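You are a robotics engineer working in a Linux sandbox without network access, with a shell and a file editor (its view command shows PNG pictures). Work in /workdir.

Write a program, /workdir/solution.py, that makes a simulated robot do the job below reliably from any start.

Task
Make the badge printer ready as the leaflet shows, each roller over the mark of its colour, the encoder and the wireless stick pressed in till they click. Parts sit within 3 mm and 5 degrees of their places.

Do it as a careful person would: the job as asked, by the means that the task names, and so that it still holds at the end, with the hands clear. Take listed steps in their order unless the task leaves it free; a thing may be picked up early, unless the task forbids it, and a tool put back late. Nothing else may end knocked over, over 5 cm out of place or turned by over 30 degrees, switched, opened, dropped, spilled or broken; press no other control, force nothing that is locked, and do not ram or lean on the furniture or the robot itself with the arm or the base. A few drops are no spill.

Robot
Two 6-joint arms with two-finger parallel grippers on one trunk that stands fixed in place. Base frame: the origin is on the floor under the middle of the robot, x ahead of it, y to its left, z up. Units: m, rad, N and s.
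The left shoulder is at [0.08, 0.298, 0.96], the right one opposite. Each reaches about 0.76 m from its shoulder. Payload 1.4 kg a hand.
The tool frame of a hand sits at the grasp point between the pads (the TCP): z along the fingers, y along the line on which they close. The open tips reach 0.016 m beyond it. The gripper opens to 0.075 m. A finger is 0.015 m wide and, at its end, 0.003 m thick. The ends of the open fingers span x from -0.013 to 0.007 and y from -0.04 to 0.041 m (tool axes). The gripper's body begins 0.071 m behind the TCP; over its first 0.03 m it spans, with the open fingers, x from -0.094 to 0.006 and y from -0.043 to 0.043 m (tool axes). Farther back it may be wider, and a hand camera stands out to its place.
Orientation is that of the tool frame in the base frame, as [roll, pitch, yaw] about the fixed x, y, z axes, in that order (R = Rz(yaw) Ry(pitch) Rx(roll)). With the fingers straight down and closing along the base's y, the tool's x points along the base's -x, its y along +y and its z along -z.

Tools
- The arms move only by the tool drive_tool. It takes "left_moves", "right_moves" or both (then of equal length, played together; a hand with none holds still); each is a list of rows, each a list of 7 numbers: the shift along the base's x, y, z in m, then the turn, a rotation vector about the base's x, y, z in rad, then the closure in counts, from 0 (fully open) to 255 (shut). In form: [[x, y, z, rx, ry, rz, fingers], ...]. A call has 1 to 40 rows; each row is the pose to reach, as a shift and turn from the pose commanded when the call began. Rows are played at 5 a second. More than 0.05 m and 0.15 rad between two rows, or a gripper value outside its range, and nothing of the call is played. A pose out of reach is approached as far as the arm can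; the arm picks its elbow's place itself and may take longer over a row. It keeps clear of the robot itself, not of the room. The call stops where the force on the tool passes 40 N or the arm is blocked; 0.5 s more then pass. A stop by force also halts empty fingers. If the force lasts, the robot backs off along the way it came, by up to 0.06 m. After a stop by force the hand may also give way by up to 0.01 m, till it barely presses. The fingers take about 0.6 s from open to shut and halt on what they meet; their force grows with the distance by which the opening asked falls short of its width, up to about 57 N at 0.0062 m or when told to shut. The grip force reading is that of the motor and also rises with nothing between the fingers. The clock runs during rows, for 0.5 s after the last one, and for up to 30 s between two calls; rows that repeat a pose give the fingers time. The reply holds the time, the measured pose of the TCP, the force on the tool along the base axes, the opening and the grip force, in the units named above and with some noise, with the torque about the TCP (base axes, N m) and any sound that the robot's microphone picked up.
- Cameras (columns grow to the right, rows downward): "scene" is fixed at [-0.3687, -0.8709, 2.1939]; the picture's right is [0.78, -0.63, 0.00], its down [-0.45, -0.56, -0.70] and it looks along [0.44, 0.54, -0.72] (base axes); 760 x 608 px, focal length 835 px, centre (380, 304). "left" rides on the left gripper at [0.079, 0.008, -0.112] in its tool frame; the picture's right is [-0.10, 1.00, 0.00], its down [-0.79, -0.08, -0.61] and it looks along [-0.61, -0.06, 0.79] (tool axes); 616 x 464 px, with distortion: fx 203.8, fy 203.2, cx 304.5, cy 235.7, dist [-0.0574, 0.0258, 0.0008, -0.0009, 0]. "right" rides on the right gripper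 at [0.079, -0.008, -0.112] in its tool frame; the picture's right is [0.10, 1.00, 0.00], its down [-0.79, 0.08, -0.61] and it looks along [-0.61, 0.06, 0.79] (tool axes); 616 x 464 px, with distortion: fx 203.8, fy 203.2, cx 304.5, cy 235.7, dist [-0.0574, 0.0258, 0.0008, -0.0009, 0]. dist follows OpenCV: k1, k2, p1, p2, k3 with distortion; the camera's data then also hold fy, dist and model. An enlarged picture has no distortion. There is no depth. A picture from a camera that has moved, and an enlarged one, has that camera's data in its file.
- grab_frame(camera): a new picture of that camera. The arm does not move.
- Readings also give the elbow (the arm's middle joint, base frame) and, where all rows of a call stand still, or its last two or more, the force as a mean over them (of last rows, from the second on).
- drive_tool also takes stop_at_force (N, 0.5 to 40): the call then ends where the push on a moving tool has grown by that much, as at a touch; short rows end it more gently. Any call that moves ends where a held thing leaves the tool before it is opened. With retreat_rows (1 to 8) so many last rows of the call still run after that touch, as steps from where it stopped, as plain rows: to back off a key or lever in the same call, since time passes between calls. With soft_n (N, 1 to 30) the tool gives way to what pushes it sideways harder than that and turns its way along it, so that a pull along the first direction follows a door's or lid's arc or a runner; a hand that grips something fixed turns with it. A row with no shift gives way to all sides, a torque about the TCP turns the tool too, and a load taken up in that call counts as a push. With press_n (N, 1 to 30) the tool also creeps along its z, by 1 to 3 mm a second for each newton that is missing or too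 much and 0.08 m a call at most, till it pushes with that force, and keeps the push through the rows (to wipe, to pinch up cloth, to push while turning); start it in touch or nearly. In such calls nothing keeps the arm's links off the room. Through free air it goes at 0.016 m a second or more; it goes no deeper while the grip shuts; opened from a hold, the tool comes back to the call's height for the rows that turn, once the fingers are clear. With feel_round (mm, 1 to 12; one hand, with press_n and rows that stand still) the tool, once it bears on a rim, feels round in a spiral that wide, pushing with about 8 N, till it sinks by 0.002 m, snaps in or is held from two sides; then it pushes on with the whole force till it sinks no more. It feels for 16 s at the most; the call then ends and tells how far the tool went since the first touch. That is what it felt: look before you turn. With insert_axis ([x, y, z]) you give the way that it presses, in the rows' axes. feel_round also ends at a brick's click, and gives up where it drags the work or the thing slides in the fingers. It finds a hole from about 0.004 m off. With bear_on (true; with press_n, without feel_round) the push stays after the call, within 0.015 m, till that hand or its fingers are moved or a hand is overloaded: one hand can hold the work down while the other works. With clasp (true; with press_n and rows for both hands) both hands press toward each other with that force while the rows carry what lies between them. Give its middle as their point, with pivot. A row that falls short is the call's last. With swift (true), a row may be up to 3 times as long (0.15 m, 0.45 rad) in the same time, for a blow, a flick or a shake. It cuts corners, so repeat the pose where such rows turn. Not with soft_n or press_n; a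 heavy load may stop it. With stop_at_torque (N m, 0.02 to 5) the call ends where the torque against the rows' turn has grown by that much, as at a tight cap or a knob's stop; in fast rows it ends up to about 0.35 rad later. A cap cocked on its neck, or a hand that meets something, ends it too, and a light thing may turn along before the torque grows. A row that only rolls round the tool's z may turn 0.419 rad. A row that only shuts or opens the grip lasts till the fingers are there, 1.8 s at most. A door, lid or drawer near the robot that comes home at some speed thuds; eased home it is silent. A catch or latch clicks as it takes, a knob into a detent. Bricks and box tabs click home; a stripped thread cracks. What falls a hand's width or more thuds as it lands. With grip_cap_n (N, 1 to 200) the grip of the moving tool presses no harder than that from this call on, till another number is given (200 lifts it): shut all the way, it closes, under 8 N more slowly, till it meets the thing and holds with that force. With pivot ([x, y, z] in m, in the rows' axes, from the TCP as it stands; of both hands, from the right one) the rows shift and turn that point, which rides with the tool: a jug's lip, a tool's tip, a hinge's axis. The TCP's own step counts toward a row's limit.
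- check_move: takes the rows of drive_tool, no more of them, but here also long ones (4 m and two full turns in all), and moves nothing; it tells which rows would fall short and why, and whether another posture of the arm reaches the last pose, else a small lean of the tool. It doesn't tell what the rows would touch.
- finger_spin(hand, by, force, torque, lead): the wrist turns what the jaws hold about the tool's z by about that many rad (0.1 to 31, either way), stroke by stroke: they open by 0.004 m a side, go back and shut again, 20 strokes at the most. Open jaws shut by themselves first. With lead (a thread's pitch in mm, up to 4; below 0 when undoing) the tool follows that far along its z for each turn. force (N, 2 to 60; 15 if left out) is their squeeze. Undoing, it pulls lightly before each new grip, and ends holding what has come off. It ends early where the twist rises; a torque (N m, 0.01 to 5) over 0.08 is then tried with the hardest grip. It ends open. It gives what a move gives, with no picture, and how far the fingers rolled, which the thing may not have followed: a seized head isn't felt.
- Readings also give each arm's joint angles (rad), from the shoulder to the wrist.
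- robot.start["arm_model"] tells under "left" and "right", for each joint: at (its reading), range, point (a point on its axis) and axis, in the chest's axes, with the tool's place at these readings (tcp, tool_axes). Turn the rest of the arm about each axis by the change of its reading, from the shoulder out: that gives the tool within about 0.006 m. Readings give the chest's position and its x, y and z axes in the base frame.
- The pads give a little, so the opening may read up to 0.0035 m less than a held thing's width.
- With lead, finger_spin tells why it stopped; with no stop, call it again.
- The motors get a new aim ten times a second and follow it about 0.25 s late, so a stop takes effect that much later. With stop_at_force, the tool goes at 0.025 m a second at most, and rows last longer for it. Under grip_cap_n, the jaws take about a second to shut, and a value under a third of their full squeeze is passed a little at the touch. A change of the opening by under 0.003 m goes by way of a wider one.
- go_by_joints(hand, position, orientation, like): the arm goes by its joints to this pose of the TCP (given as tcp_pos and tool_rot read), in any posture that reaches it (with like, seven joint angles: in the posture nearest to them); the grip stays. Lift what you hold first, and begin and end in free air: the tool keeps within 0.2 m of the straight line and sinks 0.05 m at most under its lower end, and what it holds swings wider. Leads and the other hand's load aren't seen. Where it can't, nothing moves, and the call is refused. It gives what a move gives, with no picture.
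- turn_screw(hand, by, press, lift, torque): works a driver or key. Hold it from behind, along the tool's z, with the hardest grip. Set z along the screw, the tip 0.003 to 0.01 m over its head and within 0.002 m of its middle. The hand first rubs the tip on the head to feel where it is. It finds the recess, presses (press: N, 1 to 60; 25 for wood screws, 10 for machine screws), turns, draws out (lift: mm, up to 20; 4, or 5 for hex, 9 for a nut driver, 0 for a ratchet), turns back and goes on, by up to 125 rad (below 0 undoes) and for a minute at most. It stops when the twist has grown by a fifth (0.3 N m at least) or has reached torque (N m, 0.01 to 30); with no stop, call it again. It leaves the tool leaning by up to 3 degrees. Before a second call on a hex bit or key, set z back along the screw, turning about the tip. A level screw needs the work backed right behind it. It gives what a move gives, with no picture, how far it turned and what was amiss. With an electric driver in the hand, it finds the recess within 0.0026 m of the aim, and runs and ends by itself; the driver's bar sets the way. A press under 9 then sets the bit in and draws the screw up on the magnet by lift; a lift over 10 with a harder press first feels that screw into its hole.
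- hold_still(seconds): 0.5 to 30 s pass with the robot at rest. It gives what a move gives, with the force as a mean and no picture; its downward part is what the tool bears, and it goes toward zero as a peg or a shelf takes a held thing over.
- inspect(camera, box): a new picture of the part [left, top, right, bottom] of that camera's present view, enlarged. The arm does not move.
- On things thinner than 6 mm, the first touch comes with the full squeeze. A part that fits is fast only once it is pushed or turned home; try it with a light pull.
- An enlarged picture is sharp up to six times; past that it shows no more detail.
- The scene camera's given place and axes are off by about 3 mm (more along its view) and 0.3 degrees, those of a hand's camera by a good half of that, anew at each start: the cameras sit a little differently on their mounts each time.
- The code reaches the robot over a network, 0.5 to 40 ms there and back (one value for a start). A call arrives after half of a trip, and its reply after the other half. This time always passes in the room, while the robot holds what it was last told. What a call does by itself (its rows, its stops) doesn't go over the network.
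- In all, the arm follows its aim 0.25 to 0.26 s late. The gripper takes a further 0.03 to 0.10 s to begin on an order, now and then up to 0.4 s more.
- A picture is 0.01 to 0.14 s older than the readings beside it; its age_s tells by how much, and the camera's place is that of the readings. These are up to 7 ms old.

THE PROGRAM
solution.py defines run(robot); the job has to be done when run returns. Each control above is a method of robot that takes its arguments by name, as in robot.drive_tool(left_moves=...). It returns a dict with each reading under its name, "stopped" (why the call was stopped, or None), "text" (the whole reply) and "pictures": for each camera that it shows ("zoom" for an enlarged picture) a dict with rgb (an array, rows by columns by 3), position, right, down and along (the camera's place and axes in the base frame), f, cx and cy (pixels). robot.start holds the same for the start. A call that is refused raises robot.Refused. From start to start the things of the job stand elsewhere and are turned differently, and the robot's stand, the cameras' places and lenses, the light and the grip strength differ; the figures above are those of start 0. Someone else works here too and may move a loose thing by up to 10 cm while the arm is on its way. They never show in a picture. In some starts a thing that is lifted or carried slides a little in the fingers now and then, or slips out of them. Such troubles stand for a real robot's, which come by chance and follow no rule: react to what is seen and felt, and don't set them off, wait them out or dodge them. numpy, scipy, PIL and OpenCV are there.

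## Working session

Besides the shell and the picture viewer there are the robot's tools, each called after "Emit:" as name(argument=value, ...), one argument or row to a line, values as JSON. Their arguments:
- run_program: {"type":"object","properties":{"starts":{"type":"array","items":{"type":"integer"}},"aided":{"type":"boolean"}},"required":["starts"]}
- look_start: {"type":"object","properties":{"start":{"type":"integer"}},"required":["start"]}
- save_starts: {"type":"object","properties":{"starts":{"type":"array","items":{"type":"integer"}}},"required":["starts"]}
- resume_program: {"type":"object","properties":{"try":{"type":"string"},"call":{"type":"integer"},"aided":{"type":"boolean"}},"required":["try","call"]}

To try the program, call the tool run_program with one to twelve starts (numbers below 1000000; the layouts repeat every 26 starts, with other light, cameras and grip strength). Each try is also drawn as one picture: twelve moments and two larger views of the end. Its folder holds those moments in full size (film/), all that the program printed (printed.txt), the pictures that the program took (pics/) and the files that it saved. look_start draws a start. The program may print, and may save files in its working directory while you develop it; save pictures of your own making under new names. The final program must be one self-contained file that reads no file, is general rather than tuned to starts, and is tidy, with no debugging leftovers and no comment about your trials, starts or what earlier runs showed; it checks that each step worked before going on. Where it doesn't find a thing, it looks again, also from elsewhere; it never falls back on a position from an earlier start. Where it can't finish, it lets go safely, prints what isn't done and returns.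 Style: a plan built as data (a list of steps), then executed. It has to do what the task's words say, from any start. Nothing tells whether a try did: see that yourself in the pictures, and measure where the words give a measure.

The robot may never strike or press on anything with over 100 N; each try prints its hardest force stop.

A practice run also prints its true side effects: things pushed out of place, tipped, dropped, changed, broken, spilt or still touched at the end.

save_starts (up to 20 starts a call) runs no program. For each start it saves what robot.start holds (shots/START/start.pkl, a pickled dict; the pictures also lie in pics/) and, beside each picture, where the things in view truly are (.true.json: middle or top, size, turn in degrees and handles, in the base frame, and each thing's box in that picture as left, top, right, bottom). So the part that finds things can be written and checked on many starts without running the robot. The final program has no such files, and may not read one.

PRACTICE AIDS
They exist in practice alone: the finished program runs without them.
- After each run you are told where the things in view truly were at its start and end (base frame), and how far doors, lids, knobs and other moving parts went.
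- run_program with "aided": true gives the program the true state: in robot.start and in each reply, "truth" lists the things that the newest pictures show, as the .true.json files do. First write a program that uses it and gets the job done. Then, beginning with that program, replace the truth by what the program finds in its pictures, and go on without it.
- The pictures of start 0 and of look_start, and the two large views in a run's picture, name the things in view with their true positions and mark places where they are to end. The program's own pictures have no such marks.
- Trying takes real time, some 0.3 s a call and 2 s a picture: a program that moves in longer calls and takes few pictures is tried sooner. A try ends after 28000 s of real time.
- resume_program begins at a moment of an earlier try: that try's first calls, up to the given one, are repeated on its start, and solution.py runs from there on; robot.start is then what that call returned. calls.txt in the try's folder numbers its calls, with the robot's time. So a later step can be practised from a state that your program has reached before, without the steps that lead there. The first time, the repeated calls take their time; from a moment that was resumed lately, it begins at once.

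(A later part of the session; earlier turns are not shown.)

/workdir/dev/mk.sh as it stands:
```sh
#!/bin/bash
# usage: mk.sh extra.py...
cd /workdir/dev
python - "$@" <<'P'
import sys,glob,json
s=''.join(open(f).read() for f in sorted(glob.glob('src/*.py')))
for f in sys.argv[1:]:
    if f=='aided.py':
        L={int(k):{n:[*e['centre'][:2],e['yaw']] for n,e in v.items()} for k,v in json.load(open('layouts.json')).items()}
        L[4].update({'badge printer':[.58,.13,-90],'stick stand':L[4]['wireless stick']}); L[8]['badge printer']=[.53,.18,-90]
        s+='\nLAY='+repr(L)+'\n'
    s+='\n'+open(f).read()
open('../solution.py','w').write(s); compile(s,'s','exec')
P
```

Emit:
run_program(
  starts=[125,126,128,129,130,131,132,133,134,135,136,189],
)

```text
start 125: the program ran to its end; ended at 907 s after 418 calls; force stops 0; side effects: none; picture: runs/055_start125/film.png
truly, at the start (base frame, m): feed roller middle [0.498, 0.133, 0.757], turned -97.0 degrees; cleaning roller middle [0.504, 0.18, 0.757], turned -97.0 degrees; ribbon cassette middle [0.552, 0.349, 0.754], turned -110.0 degrees; printer hood middle [0.75, 0.368, 0.78], turned 98.0 degrees; card hopper middle [0.619, -0.377, 0.766], turned -77.0 degrees; blank card stack middle [0.484, -0.288, 0.75], turned 118.0 degrees; card weight middle [0.408, -0.117, 0.75], turned 96.0 degrees; hopper lid middle [0.489, -0.414, 0.751], turned -180.0 degrees; card catcher middle [0.728, -0.323, 0.754], turned -7.0 degrees; card encoder middle [0.401, 0.08, 0.75], turned 73.0 degrees; wireless stick middle [0.478, -0.009, 0.769], turned -102.0 degrees; roller rest middle [0.501, 0.156, 0.752], turned -97.0 degrees
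truly, at the end (base frame, m): feed roller middle [0.629, 0.006, 0.815], turned -90.0 degrees; cleaning roller middle [0.63, -0.047, 0.815], turned -90.0 degrees; ribbon cassette middle [0.63, -0.02, 0.843], turned -90.0 degrees; printer hood middle [0.63, -0.02, 0.842], turned 90.0 degrees; card hopper middle [0.631, -0.151, 0.828], turned -90.0 degrees; blank card stack middle [0.631, -0.151, 0.816], turned 90.0 degrees; card weight middle [0.632, -0.15, 0.836], turned 90.0 degrees; hopper lid middle [0.631, -0.151, 0.859], turned -90.0 degrees; card catcher middle [0.63, 0.11, 0.816], turned -90.0 degrees; card encoder middle [0.63, -0.02, 0.812], turned 90.0 degrees; wireless stick middle [0.581, 0.11, 0.821], turned -90.0 degrees
The printer is ready.

start 126: the program ran to its end; ended at 881 s after 410 calls; force stops 0; side effects: none; picture: runs/055_start126/film.png
truly, at the start (base frame, m): feed roller middle [0.377, 0.365, 0.757], turned -77.0 degrees; cleaning roller middle [0.367, 0.412, 0.757], turned -77.0 degrees; ribbon cassette middle [0.353, 0.563, 0.754], turned 169.0 degrees; printer hood middle [0.538, 0.535, 0.78], turned -81.0 degrees; card hopper middle [0.534, -0.103, 0.766], turned -41.0 degrees; blank card stack middle [0.41, -0.116, 0.75], turned 21.0 degrees; card weight middle [0.388, -0.315, 0.75], turned -147.0 degrees; hopper lid middle [0.314, 0.128, 0.751], turned 79.0 degrees; card catcher middle [0.533, -0.28, 0.754], turned -114.0 degrees; card encoder middle [0.278, 0.347, 0.75], turned -120.0 degrees; wireless stick middle [0.423, 0.168, 0.769], turned -94.0 degrees; roller rest middle [0.372, 0.388, 0.752], turned -77.0 degrees
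truly, at the end (base frame, m): feed roller middle [0.531, 0.205, 0.815], turned -90.0 degrees; cleaning roller middle [0.531, 0.154, 0.815], turned -90.0 degrees; ribbon cassette middle [0.531, 0.179, 0.843], turned -90.0 degrees; printer hood middle [0.53, 0.18, 0.842], turned -90.0 degrees; card hopper middle [0.53, 0.049, 0.828], turned -90.0 degrees; blank card stack middle [0.53, 0.048, 0.816], turned -90.0 degrees; card weight middle [0.531, 0.051, 0.836], turned -90.0 degrees; hopper lid middle [0.529, 0.049, 0.859], turned -90.0 degrees; card catcher middle [0.53, 0.31, 0.816], turned 90.0 degrees; card encoder middle [0.53, 0.18, 0.812], turned -88.0 degrees; wireless stick middle [0.481, 0.31, 0.821], turned -91.0 degrees; roller rest middle [0.372, 0.388, 0.752], turned -77.0 degrees; stick stand middle [0.422, 0.168, 0.749], turned -94.0 degrees
card stack: it slipped out of the fingers
The printer is ready.

start 128: the program ran to its end; ended at 880 s after 411 calls; force stops 0; side effects: none; picture: runs/055_start128/film.png
truly, at the start (base frame, m): feed roller middle [0.403, 0.328, 0.757], turned -119.0 degrees; cleaning roller middle [0.426, 0.37, 0.757], turned -119.0 degrees; ribbon cassette middle [0.454, 0.54, 0.754], turned -90.0 degrees; printer hood middle [0.727, 0.574, 0.78], turned -147.0 degrees; card hopper middle [0.66, -0.062, 0.766], turned -5.0 degrees; blank card stack middle [0.393, -0.048, 0.75], turned -29.0 degrees; card weight middle [0.501, -0.268, 0.75], turned 89.0 degrees; hopper lid middle [0.393, 0.051, 0.751], turned -174.0 degrees; card catcher middle [0.603, -0.233, 0.754], turned -114.0 degrees; card encoder middle [0.388, 0.207, 0.75], turned -133.0 degrees; wireless stick middle [0.445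, 0.218, 0.769], turned -61.0 degrees; roller rest middle [0.414, 0.348, 0.752], turned -119.0 degrees; stick stand middle [0.445, 0.218, 0.749], turned -61.0 degrees
truly, at the end (base frame, m): feed roller middle [0.58, 0.256, 0.815], turned -90.0 degrees; cleaning roller middle [0.58, 0.204, 0.815], turned -90.0 degrees; ribbon cassette middle [0.58, 0.23, 0.843], turned -90.0 degrees; printer hood middle [0.581, 0.23, 0.842], turned 90.0 degrees; card hopper middle [0.58, 0.098, 0.828], turned 90.0 degrees; blank card stack middle [0.58, 0.099, 0.816], turned -90.0 degrees; card weight middle [0.582, 0.097, 0.836], turned -90.0 degrees; hopper lid middle [0.58, 0.098, 0.859], turned -90.0 degrees; card catcher middle [0.58, 0.36, 0.816], turned -90.0 degrees; card encoder middle [0.58, 0.23, 0.812], turned -90.0 degrees; wireless stick middle [0.531, 0.36, 0.821], turned -91.0 degrees; roller rest middle [0.415, 0.349, 0.752], turned -119.0 degrees; stick stand middle [0.444, 0.219, 0.749], turned -61.0 degrees
catcher: it is not where it was
The printer is ready.

start 129: the program ran to its end; ended at 609 s after 295 calls; force stops 0; side effects: none; picture: runs/055_start129/film.png
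truly, at the start (base frame, m): feed roller middle [0.344, 0.206, 0.757], turned -93.0 degrees; cleaning roller middle [0.346, 0.253, 0.757], turned -93.0 degrees; ribbon cassette middle [0.389, 0.414, 0.754], turned 166.0 degrees; printer hood middle [0.573, 0.471, 0.78], turned -103.0 degrees; card hopper middle [0.676, -0.189, 0.766], turned 29.0 degrees; blank card stack middle [0.49, -0.208, 0.75], turned -166.0 degrees; card weight middle [0.389, -0.336, 0.75], turned 160.0 degrees; hopper lid middle [0.32, -0.076, 0.751], turned 45.0 degrees; card catcher middle [0.366, -0.21, 0.754], turned -144.0 degrees; card encoder middle [0.332, 0.059, 0.75], turned 6.0 degrees; wireless stick middle [0.352, 0.12, 0.769], turned -121.0 degrees; stick stand middle [0.352, 0.12, 0.749], turned -121.0 degrees; roller rest middle [0.345, 0.229, 0.752], turned -93.0 degrees; badge printer middle [0.53, 0.08, 0.79], turned -90.0 degrees
truly, at the end (base frame, m): feed roller middle [0.53, 0.106, 0.815], turned -90.0 degrees; cleaning roller middle [0.529, 0.054, 0.815], turned -89.0 degrees; ribbon cassette middle [0.53, 0.08, 0.843], turned -90.0 degrees; printer hood middle [0.53, 0.08, 0.842], turned -90.0 degrees; card hopper middle [0.531, -0.052, 0.828], turned 90.0 degrees; blank card stack middle [0.531, -0.053, 0.816], turned -90.0 degrees; card weight middle [0.532, -0.05, 0.836], turned 90.0 degrees; hopper lid middle [0.531, -0.051, 0.859], turned 90.0 degrees; card catcher middle [0.53, 0.21, 0.816], turned -90.0 degrees; card encoder middle [0.53, 0.08, 0.812], turned -90.0 degrees; wireless stick middle [0.481, 0.21, 0.821], turned 90.0 degrees; roller rest middle [0.346, 0.229, 0.752], turned -93.0 degrees; stick stand middle [0.352, 0.12, 0.749], turned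 -121.0 degrees
The printer is ready.

start 130: the program ran to its end; ended at 690 s after 339 calls; force stops 0; side effects: none; picture: runs/055_start130/film.png
truly, at the start (base frame, m): feed roller middle [0.331, 0.367, 0.757], turned -91.0 degrees; cleaning roller middle [0.332, 0.415, 0.757], turned -91.0 degrees; ribbon cassette middle [0.442, 0.677, 0.754], turned 147.0 degrees; printer hood middle [0.607, 0.552, 0.78], turned 86.0 degrees; card hopper middle [0.607, -0.008, 0.766], turned 177.0 degrees; blank card stack middle [0.481, -0.15, 0.75], turned 120.0 degrees; card weight middle [0.428, -0.275, 0.75], turned 68.0 degrees; hopper lid middle [0.355, 0.085, 0.751], turned -175.0 degrees; card catcher middle [0.635, -0.098, 0.754], turned 179.0 degrees; card encoder middle [0.418, 0.292, 0.75], turned -58.0 degrees; wireless stick middle [0.42, 0.22, 0.769], turned -63.0 degrees; stick stand middle [0.42, 0.22, 0.749], turned -63.0 degrees; roller rest middle [0.331, 0.391, 0.752], turned -91.0 degrees; badge printer middle [0.53, 0.23, 0.79], turned -90.0 degrees
truly, at the end (base frame, m): feed roller middle [0.529, 0.256, 0.815], turned -90.0 degrees; cleaning roller middle [0.531, 0.204, 0.815], turned -90.0 degrees; ribbon cassette middle [0.53, 0.23, 0.843], turned 90.0 degrees; printer hood middle [0.529, 0.23, 0.842], turned 90.0 degrees; card hopper middle [0.53, 0.099, 0.828], turned 90.0 degrees; blank card stack middle [0.53, 0.1, 0.816], turned 90.0 degrees; card weight middle [0.531, 0.098, 0.836], turned 90.0 degrees; hopper lid middle [0.529, 0.1, 0.859], turned -90.0 degrees; card catcher middle [0.53, 0.36, 0.816], turned -90.0 degrees; card encoder middle [0.53, 0.23, 0.812], turned -88.0 degrees; wireless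 stick middle [0.481, 0.36, 0.821], turned -91.0 degrees; roller rest middle [0.333, 0.392, 0.752], turned -91.0 degrees; stick stand middle [0.419, 0.22, 0.749], turned -64.0 degrees; badge printer middle [0.53, 0.23, 0.79], turned -90.0 degrees
The printer is ready.

start 131: the program ran to its end; ended at 754 s after 381 calls; force stops 0; side effects: none; picture: runs/055_start131/film.png
truly, at the start (base frame, m): feed roller middle [0.373, 0.345, 0.757], turned -104.0 degrees; cleaning roller middle [0.384, 0.391, 0.757], turned -104.0 degrees; ribbon cassette middle [0.368, 0.213, 0.754], turned -172.0 degrees; printer hood middle [0.542, 0.485, 0.78], turned -132.0 degrees; card hopper middle [0.667, -0.105, 0.766], turned 81.0 degrees; blank card stack middle [0.322, -0.008, 0.75], turned 152.0 degrees; card weight middle [0.46, -0.083, 0.75], turned -154.0 degrees; hopper lid middle [0.351, -0.165, 0.751], turned 72.0 degrees; card catcher middle [0.54, -0.28, 0.754], turned -19.0 degrees; card encoder middle [0.39, 0.524, 0.75], turned -82.0 degrees; wireless stick middle [0.385, 0.126, 0.769], turned -95.0 degrees; stick stand middle [0.385, 0.126, 0.749], turned -95.0 degrees; badge printer middle [0.53, 0.18, 0.79], turned -90.0 degrees; roller rest middle [0.378, 0.367, 0.752], turned -104.0 degrees
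truly, at the end (base frame, m): feed roller middle [0.529, 0.206, 0.815], turned -90.0 degrees; cleaning roller middle [0.531, 0.154, 0.815], turned -90.0 degrees; ribbon cassette middle [0.531, 0.18, 0.843], turned -90.0 degrees; printer hood middle [0.531, 0.18, 0.842], turned -90.0 degrees; card hopper middle [0.53, 0.049, 0.828], turned 90.0 degrees; blank card stack middle [0.53, 0.049, 0.816], turned 90.0 degrees; card weight middle [0.531, 0.048, 0.836], turned -90.0 degrees; hopper lid middle [0.531, 0.049, 0.859], turned 91.0 degrees; card catcher middle [0.53, 0.31, 0.816], turned 90.0 degrees; card encoder middle [0.53, 0.18, 0.812], turned -88.0 degrees; wireless stick middle [0.481, 0.31, 0.821], turned 92.0 degrees; roller rest middle [0.379, 0.368, 0.752], turned -104.0 degrees
hopper: it has been moved
card stack: the arm fell short
The printer is ready.

start 132: the program ran to its end; ended at 809 s after 396 calls; force stops 0; side effects: none; picture: runs/055_start132/film.png
truly, at the start (base frame, m): feed roller middle [0.443, 0.209, 0.757], turned -85.0 degrees; cleaning roller middle [0.439, 0.257, 0.757], turned -85.0 degrees; ribbon cassette middle [0.437, 0.389, 0.754], turned -105.0 degrees; printer hood middle [0.695, 0.375, 0.78], turned -1.0 degrees; card hopper middle [0.379, -0.238, 0.766], turned 11.0 degrees; blank card stack middle [0.501, -0.24, 0.75], turned -94.0 degrees; card weight middle [0.444, -0.435, 0.75], turned 136.0 degrees; hopper lid middle [0.429, -0.12, 0.751], turned -11.0 degrees; card catcher middle [0.649, -0.232, 0.754], turned 56.0 degrees; card encoder middle [0.441, -0.011, 0.75], turned -72.0 degrees; wireless stick middle [0.48, 0.092, 0.769], turned -98.0 degrees; roller rest middle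 [0.441, 0.232, 0.752], turned -85.0 degrees
truly, at the end (base frame, m): feed roller middle [0.581, 0.055, 0.815], turned -90.0 degrees; cleaning roller middle [0.581, 0.003, 0.815], turned -90.0 degrees; ribbon cassette middle [0.58, 0.03, 0.843], turned -90.0 degrees; printer hood middle [0.58, 0.03, 0.842], turned -90.0 degrees; card hopper middle [0.58, -0.101, 0.828], turned 90.0 degrees; blank card stack middle [0.58, -0.102, 0.816], turned -90.0 degrees; card weight middle [0.581, -0.101, 0.836], turned 90.0 degrees; hopper lid middle [0.58, -0.101, 0.859], turned -90.0 degrees; card catcher middle [0.581, 0.16, 0.816], turned -90.0 degrees; card encoder middle [0.58, 0.03, 0.812], turned -89.0 degrees; wireless stick middle [0.531, 0.16, 0.821], turned -88.0 degrees; roller rest middle [0.444, 0.232, 0.752], turned -86.0 degrees
catcher: it slipped out of the fingers
The printer is ready.

start 133: the program ran to its end; ended at 806 s after 384 calls; force stops 0; side effects: none; picture: runs/055_start133/film.png
truly, at the start (base frame, m): feed roller middle [0.44, 0.166, 0.757], turned -88.0 degrees; cleaning roller middle [0.438, 0.214, 0.757], turned -88.0 degrees; ribbon cassette middle [0.471, 0.437, 0.754], turned -119.0 degrees; printer hood middle [0.643, 0.453, 0.78], turned -111.0 degrees; card hopper middle [0.788, -0.304, 0.766], turned 99.0 degrees; blank card stack middle [0.395, -0.173, 0.75], turned -136.0 degrees; card weight middle [0.405, -0.285, 0.75], turned 80.0 degrees; hopper lid middle [0.433, 0.057, 0.751], turned 74.0 degrees; card catcher middle [0.59, -0.265, 0.754], turned -146.0 degrees; card encoder middle [0.37, 0.16, 0.75], turned -175.0 degrees; wireless stick middle [0.474, -0.04, 0.769], turned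 -101.0 degrees; stick stand middle [0.474, -0.04, 0.749], turned -101.0 degrees; roller rest middle [0.439, 0.19, 0.752], turned -88.0 degrees; badge printer middle [0.58, 0.03, 0.79], turned -90.0 degrees
truly, at the end (base frame, m): feed roller middle [0.581, 0.056, 0.815], turned -90.0 degrees; cleaning roller middle [0.581, 0.003, 0.815], turned -90.0 degrees; ribbon cassette middle [0.58, 0.03, 0.843], turned -90.0 degrees; printer hood middle [0.58, 0.03, 0.842], turned -90.0 degrees; card hopper middle [0.579, -0.101, 0.828], turned 90.0 degrees; blank card stack middle [0.579, -0.101, 0.816], turned 90.0 degrees; card weight middle [0.581, -0.1, 0.836], turned 90.0 degrees; hopper lid middle [0.579, -0.101, 0.859], turned 90.0 degrees; card catcher middle [0.581, 0.159, 0.816], turned 90.0 degrees; card encoder middle [0.58, 0.03, 0.812], turned -89.0 degrees; wireless stick middle [0.531, 0.16, 0.821], turned -90.0 degrees; roller rest middle [0.441, 0.189, 0.752], turned -89.0 degrees
card weight: it slipped out of the fingers
The printer is ready.

start 134: the program ran to its end; ended at 830 s after 404 calls; force stops 0; side effects: none; picture: runs/055_start134/film.png
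truly, at the start (base frame, m): feed roller middle [0.369, 0.271, 0.757], turned -100.0 degrees; cleaning roller middle [0.377, 0.318, 0.757], turned -100.0 degrees; ribbon cassette middle [0.408, 0.469, 0.754], turned 43.0 degrees; printer hood middle [0.584, 0.481, 0.78], turned 7.0 degrees; card hopper middle [0.562, -0.212, 0.766], turned -149.0 degrees; blank card stack middle [0.417, -0.25, 0.75], turned -14.0 degrees; card weight middle [0.478, -0.339, 0.75], turned 179.0 degrees; hopper lid middle [0.402, -0.11, 0.751], turned -40.0 degrees; card catcher middle [0.599, -0.377, 0.754], turned -26.0 degrees; card encoder middle [0.589, 0.376, 0.75], turned -80.0 degrees; wireless stick middle [0.467, -0.004, 0.769], turned -72.0 degrees; roller rest middle [0.373, 0.294, 0.752], turned -100.0 degrees; stick stand middle [0.467, -0.004, 0.749], turned -72.0 degrees; badge printer middle [0.58, 0.13, 0.79], turned -90.0 degrees
truly, at the end (base frame, m): feed roller middle [0.58, 0.156, 0.815], turned -90.0 degrees; cleaning roller middle [0.58, 0.104, 0.815], turned -90.0 degrees; ribbon cassette middle [0.58, 0.13, 0.843], turned 90.0 degrees; printer hood middle [0.581, 0.129, 0.842], turned 90.0 degrees; card hopper middle [0.58, -0.001, 0.828], turned -90.0 degrees; blank card stack middle [0.58, -0.002, 0.816], turned 90.0 degrees; card weight middle [0.582, 0.0, 0.836], turned -90.0 degrees; hopper lid middle [0.58, -0.001, 0.859], turned -90.0 degrees; card catcher middle [0.581, 0.26, 0.816], turned -90.0 degrees; card encoder middle [0.58, 0.13, 0.812], turned -91.0 degrees; wireless stick middle [0.532, 0.26, 0.821], turned -90.0 degrees; roller rest middle [0.373, 0.294, 0.752], turned -101.0 degrees
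The printer is ready.

start 135: the program ran to its end; ended at 738 s after 331 calls; force stops 0; side effects: none; picture: runs/055_start135/film.png
truly, at the start (base frame, m): feed roller middle [0.427, 0.216, 0.757], turned -116.0 degrees; cleaning roller middle [0.447, 0.26, 0.757], turned -116.0 degrees; ribbon cassette middle [0.481, 0.457, 0.754], turned -160.0 degrees; printer hood middle [0.736, 0.515, 0.78], turned -63.0 degrees; card hopper middle [0.619, -0.129, 0.766], turned -85.0 degrees; blank card stack middle [0.497, -0.166, 0.75], turned 49.0 degrees; card weight middle [0.529, -0.285, 0.75], turned -87.0 degrees; hopper lid middle [0.442, -0.017, 0.751], turned -132.0 degrees; card catcher middle [0.759, -0.286, 0.754], turned -168.0 degrees; card encoder middle [0.348, 0.041, 0.75], turned -115.0 degrees; wireless stick middle [0.404, 0.11, 0.769], turned -118.0 degrees; stick stand middle [0.404, 0.11, 0.749], turned -118.0 degrees; roller rest middle [0.437, 0.237, 0.752], turned -116.0 degrees; badge printer middle [0.58, 0.13, 0.79], turned -90.0 degrees
truly, at the end (base frame, m): feed roller middle [0.581, 0.156, 0.815], turned -90.0 degrees; cleaning roller middle [0.58, 0.104, 0.815], turned -90.0 degrees; ribbon cassette middle [0.58, 0.13, 0.843], turned 90.0 degrees; printer hood middle [0.58, 0.129, 0.842], turned -90.0 degrees; card hopper middle [0.58, -0.002, 0.828], turned -90.0 degrees; blank card stack middle [0.581, -0.002, 0.816], turned 90.0 degrees; card weight middle [0.582, 0.0, 0.836], turned -90.0 degrees; hopper lid middle [0.581, -0.002, 0.859], turned -90.0 degrees; card catcher middle [0.581, 0.26, 0.816], turned 90.0 degrees; card encoder middle [0.58, 0.13, 0.812], turned -90.0 degrees; wireless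 stick middle [0.531, 0.26, 0.821], turned 92.0 degrees; roller rest middle [0.438, 0.237, 0.752], turned -116.0 degrees
encoder: it is not where it was
The printer is ready.

start 136: the program ran to its end; ended at 755 s after 339 calls; force stops 0; side effects: none; picture: runs/055_start136/film.png
truly, at the start (base frame, m): feed roller middle [0.353, 0.303, 0.757], turned -107.0 degrees; cleaning roller middle [0.367, 0.349, 0.757], turned -107.0 degrees; ribbon cassette middle [0.473, 0.66, 0.754], turned 160.0 degrees; printer hood middle [0.7, 0.558, 0.78], turned -59.0 degrees; card hopper middle [0.773, -0.163, 0.766], turned 32.0 degrees; blank card stack middle [0.488, -0.102, 0.75], turned 64.0 degrees; card weight middle [0.653, -0.047, 0.75], turned 151.0 degrees; hopper lid middle [0.321, 0.012, 0.751], turned -169.0 degrees; card catcher middle [0.524, -0.231, 0.754], turned -38.0 degrees; card encoder middle [0.427, 0.0, 0.75], turned 120.0 degrees; wireless stick middle [0.375, 0.118, 0.769], turned -101.0 degrees; roller rest middle [0.36, 0.325, 0.752], turned -107.0 degrees; stick stand middle [0.375, 0.118, 0.749], turned -101.0 degrees; badge printer middle [0.53, 0.23, 0.79], turned -90.0 degrees; printer leaflet middle [0.715, 0.227, 0.873], turned -88.0 degrees
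truly, at the end (base frame, m): feed roller middle [0.53, 0.255, 0.815], turned -90.0 degrees; cleaning roller middle [0.53, 0.204, 0.815], turned -90.0 degrees; ribbon cassette middle [0.531, 0.229, 0.843], turned 90.0 degrees; printer hood middle [0.53, 0.23, 0.842], turned -90.0 degrees; card hopper middle [0.53, 0.099, 0.828], turned 90.0 degrees; blank card stack middle [0.531, 0.1, 0.816], turned 90.0 degrees; card weight middle [0.53, 0.098, 0.836], turned 90.0 degrees; hopper lid middle [0.531, 0.099, 0.859], turned -90.0 degrees; card catcher middle [0.53, 0.359, 0.816], turned 90.0 degrees; card encoder middle [0.53, 0.23, 0.812], turned -90.0 degrees; wireless stick middle [0.481, 0.36, 0.821], turned 95.0 degrees; roller rest middle [0.36, 0.326, 0.752], turned -107.0 degrees; badge printer middle [0.53, 0.23, 0.79], turned -90.0 degrees
The printer is ready.

start 189: the program ran to its end; ended at 872 s after 424 calls; force stops 0; side effects: none; picture: runs/055_start189/film.png
truly, at the start (base frame, m): feed roller middle [0.431, 0.06, 0.757], turned -116.0 degrees; cleaning roller middle [0.452, 0.103, 0.757], turned -116.0 degrees; ribbon cassette middle [0.486, 0.288, 0.754], turned -27.0 degrees; printer hood middle [0.664, 0.257, 0.78], turned -90.0 degrees; card hopper middle [0.388, -0.383, 0.766], turned -63.0 degrees; blank card stack middle [0.716, -0.174, 0.75], turned -98.0 degrees; card weight middle [0.52, -0.39, 0.75], turned -15.0 degrees; hopper lid middle [0.424, -0.235, 0.751], turned 84.0 degrees; card catcher middle [0.653, -0.386, 0.754], turned 151.0 degrees; card encoder middle [0.569, -0.293, 0.75], turned 157.0 degrees; wireless stick middle [0.468, -0.107, 0.769], turned -89.0 degrees; stick stand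 middle [0.468, -0.107, 0.749], turned -89.0 degrees; badge printer middle [0.58, -0.07, 0.79], turned -90.0 degrees; roller rest middle [0.441, 0.081, 0.752], turned -116.0 degrees
truly, at the end (base frame, m): feed roller middle [0.581, -0.044, 0.815], turned -90.0 degrees; cleaning roller middle [0.581, -0.096, 0.815], turned -90.0 degrees; ribbon cassette middle [0.58, -0.07, 0.843], turned -90.0 degrees; printer hood middle [0.58, -0.07, 0.842], turned -90.0 degrees; card hopper middle [0.58, -0.202, 0.828], turned -90.0 degrees; blank card stack middle [0.58, -0.202, 0.816], turned -89.0 degrees; card weight middle [0.581, -0.202, 0.836], turned -90.0 degrees; hopper lid middle [0.58, -0.202, 0.859], turned 90.0 degrees; card catcher middle [0.58, 0.06, 0.816], turned -90.0 degrees; wireless stick middle [0.531, 0.06, 0.821], turned -90.0 degrees
card weight: it has been moved
The printer is ready.
```

```bash
cd /workdir/runs/055_start136; tail -42 calls.txt | cut -c1-230; ls pics | tail -24; cat printed.txt | tail -3; ls film
```

```text
298 672.2 s inspect
299 674.6 s drive_tool
300 677.1 s drive_tool
301 679.8 s drive_tool
302 679.8 s inspect
303 687.6 s drive_tool
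304 687.6 s inspect
305 690.2 s drive_tool
306 690.2 s inspect
307 692.1 s drive_tool
308 693.6 s drive_tool
309 693.6 s inspect
310 696.3 s drive_tool
311 698.0 s drive_tool
312 698.0 s inspect
313 699.4 s drive_tool
314 702.3 s drive_tool
315 702.3 s inspect
316 708.3 s drive_tool
317 708.3 s inspect
318 711.1 s drive_tool
319 711.1 s inspect
320 713.7 s drive_tool
321 716.4 s drive_tool
322 719.1 s drive_tool
323 719.1 s inspect
324 726.9 s drive_tool
325 733.6 s drive_tool
326 733.6 s inspect
327 736.4 s drive_tool
328 736.4 s inspect
329 738.4 s drive_tool
330 738.5 s inspect
331 738.8 s inspect
332 739.1 s inspect
333 739.5 s inspect
334 742.1 s drive_tool
335 745.0 s drive_tool
336 746.3 s drive_tool
337 749.3 s drive_tool
338 749.3 s inspect
339 754.7 s drive_tool
348_zoom.json
348_zoom.png
352_zoom.json
352_zoom.png
354_zoom.json
354_zoom.png
356_zoom.json
356_zoom.png
360_zoom.json
360_zoom.png
363_zoom.json
363_zoom.png
366_zoom.json
366_zoom.png
368_zoom.json
368_zoom.png
369_zoom.json
369_zoom.png
370_zoom.json
370_zoom.png
371_zoom.json
371_zoom.png
376_zoom.json
376_zoom.png
The printer is ready.
00_0s.png
01_83s.png
02_107s.png
03_140s.png
04_169s.png
05_220s.png
06_267s.png
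07_350s.png
08_426s.png
09_529s.png
10_626s.png
11_755s.png
```

```bash
cd /workdir/runs/055_start136; python - <<'P'
import cv2,numpy as np
n=[354,356,360,363,366,368,369,371,376]
ims=[cv2.putText(cv2.resize(cv2.imread(f'pics/{k}_zoom.png'),(616,464)),str(k),(8,24),0,.8,(0,255,255),2) for k in n]
cv2.imwrite('/workdir/dev/ov.png',np.vstack([np.hstack(ims[i:i+3]) for i in (0,3,6)]))
P
cd /workdir/dev; ./mk.sh devlog.py
```

```text
(no output)
```

View /workdir/dev/ov.png

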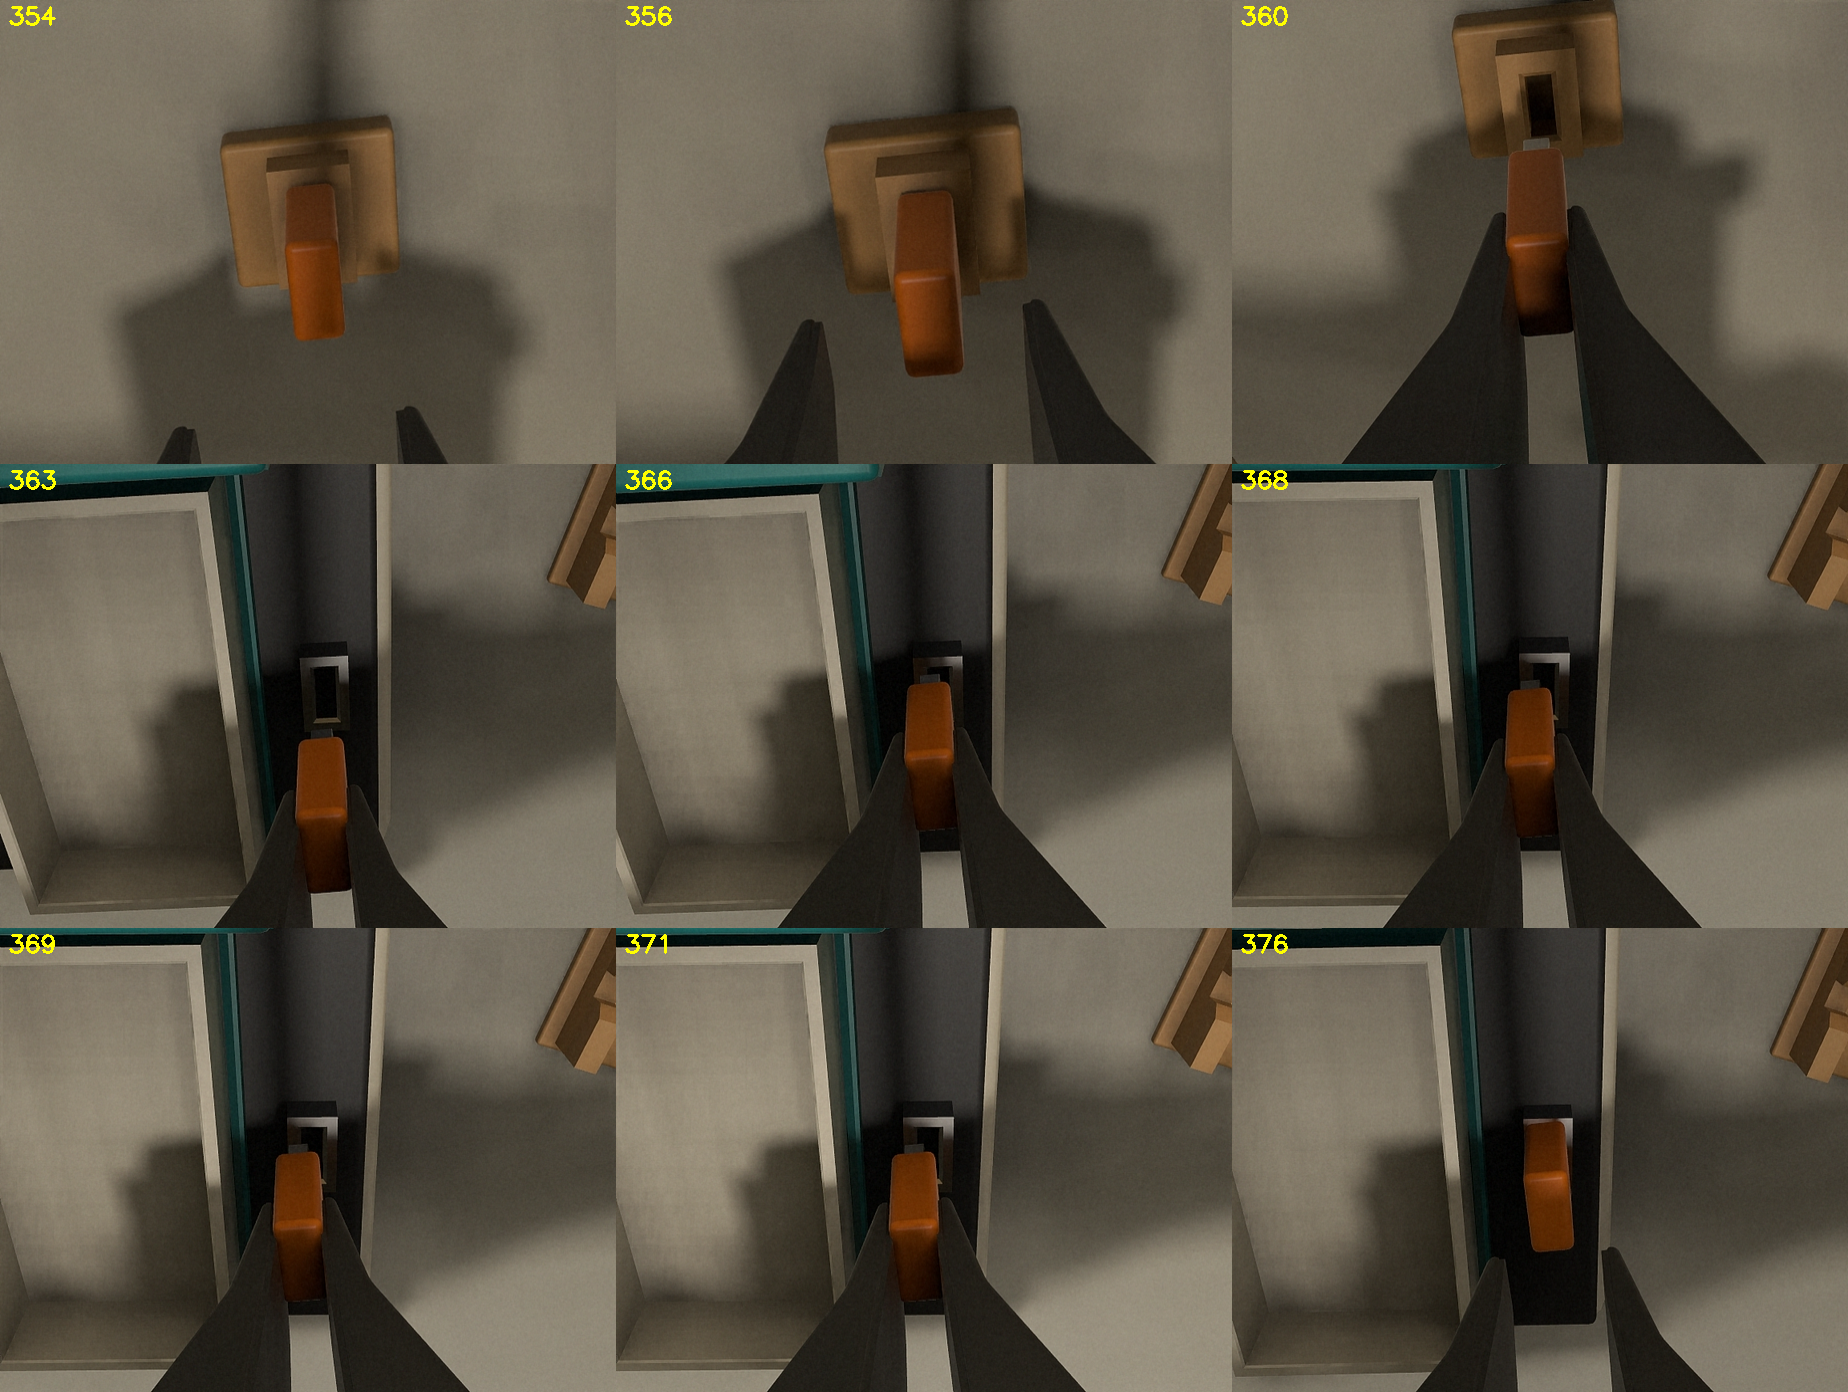

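Emit:
run_program(
  starts=[136],
  aided=true,
)

```text
start 136: the program ran to its end; ended at 727 s after 337 calls; force stops 0; side effects: none; picture: runs/056_start136/film.png
truly, at the start (base frame, m): feed roller middle [0.353, 0.303, 0.757], turned -107.0 degrees; cleaning roller middle [0.367, 0.349, 0.757], turned -107.0 degrees; ribbon cassette middle [0.473, 0.66, 0.754], turned 160.0 degrees; printer hood middle [0.7, 0.558, 0.78], turned -59.0 degrees; card hopper middle [0.773, -0.163, 0.766], turned 32.0 degrees; blank card stack middle [0.488, -0.102, 0.75], turned 64.0 degrees; card weight middle [0.653, -0.047, 0.75], turned 151.0 degrees; hopper lid middle [0.321, 0.012, 0.751], turned -169.0 degrees; card catcher middle [0.524, -0.231, 0.754], turned -38.0 degrees; card encoder middle [0.427, 0.0, 0.75], turned 120.0 degrees; wireless stick middle [0.375, 0.118, 0.769], turned -101.0 degrees; roller rest middle [0.36, 0.325, 0.752], turned -107.0 degrees; stick stand middle [0.375, 0.118, 0.749], turned -101.0 degrees; badge printer middle [0.53, 0.23, 0.79], turned -90.0 degrees; printer leaflet middle [0.715, 0.227, 0.873], turned -88.0 degrees
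truly, at the end (base frame, m): feed roller middle [0.531, 0.256, 0.815], turned -90.0 degrees; cleaning roller middle [0.53, 0.204, 0.815], turned -90.0 degrees; ribbon cassette middle [0.53, 0.23, 0.843], turned 90.0 degrees; printer hood middle [0.53, 0.229, 0.842], turned -90.0 degrees; card hopper middle [0.53, 0.099, 0.828], turned 90.0 degrees; blank card stack middle [0.529, 0.099, 0.816], turned -90.0 degrees; card weight middle [0.529, 0.099, 0.836], turned 91.0 degrees; hopper lid middle [0.53, 0.099, 0.859], turned -90.0 degrees; card catcher middle [0.53, 0.36, 0.816], turned -90.0 degrees; card encoder middle [0.53, 0.23, 0.812], turned -89.0 degrees; wireless stick middle [0.481, 0.36, 0.821], turned -87.0 degrees; roller rest middle [0.36, 0.325, 0.752], turned -107.0 degrees; badge printer middle [0.53, 0.23, 0.79], turned -90.0 degrees
t717 The printer is ready.
```

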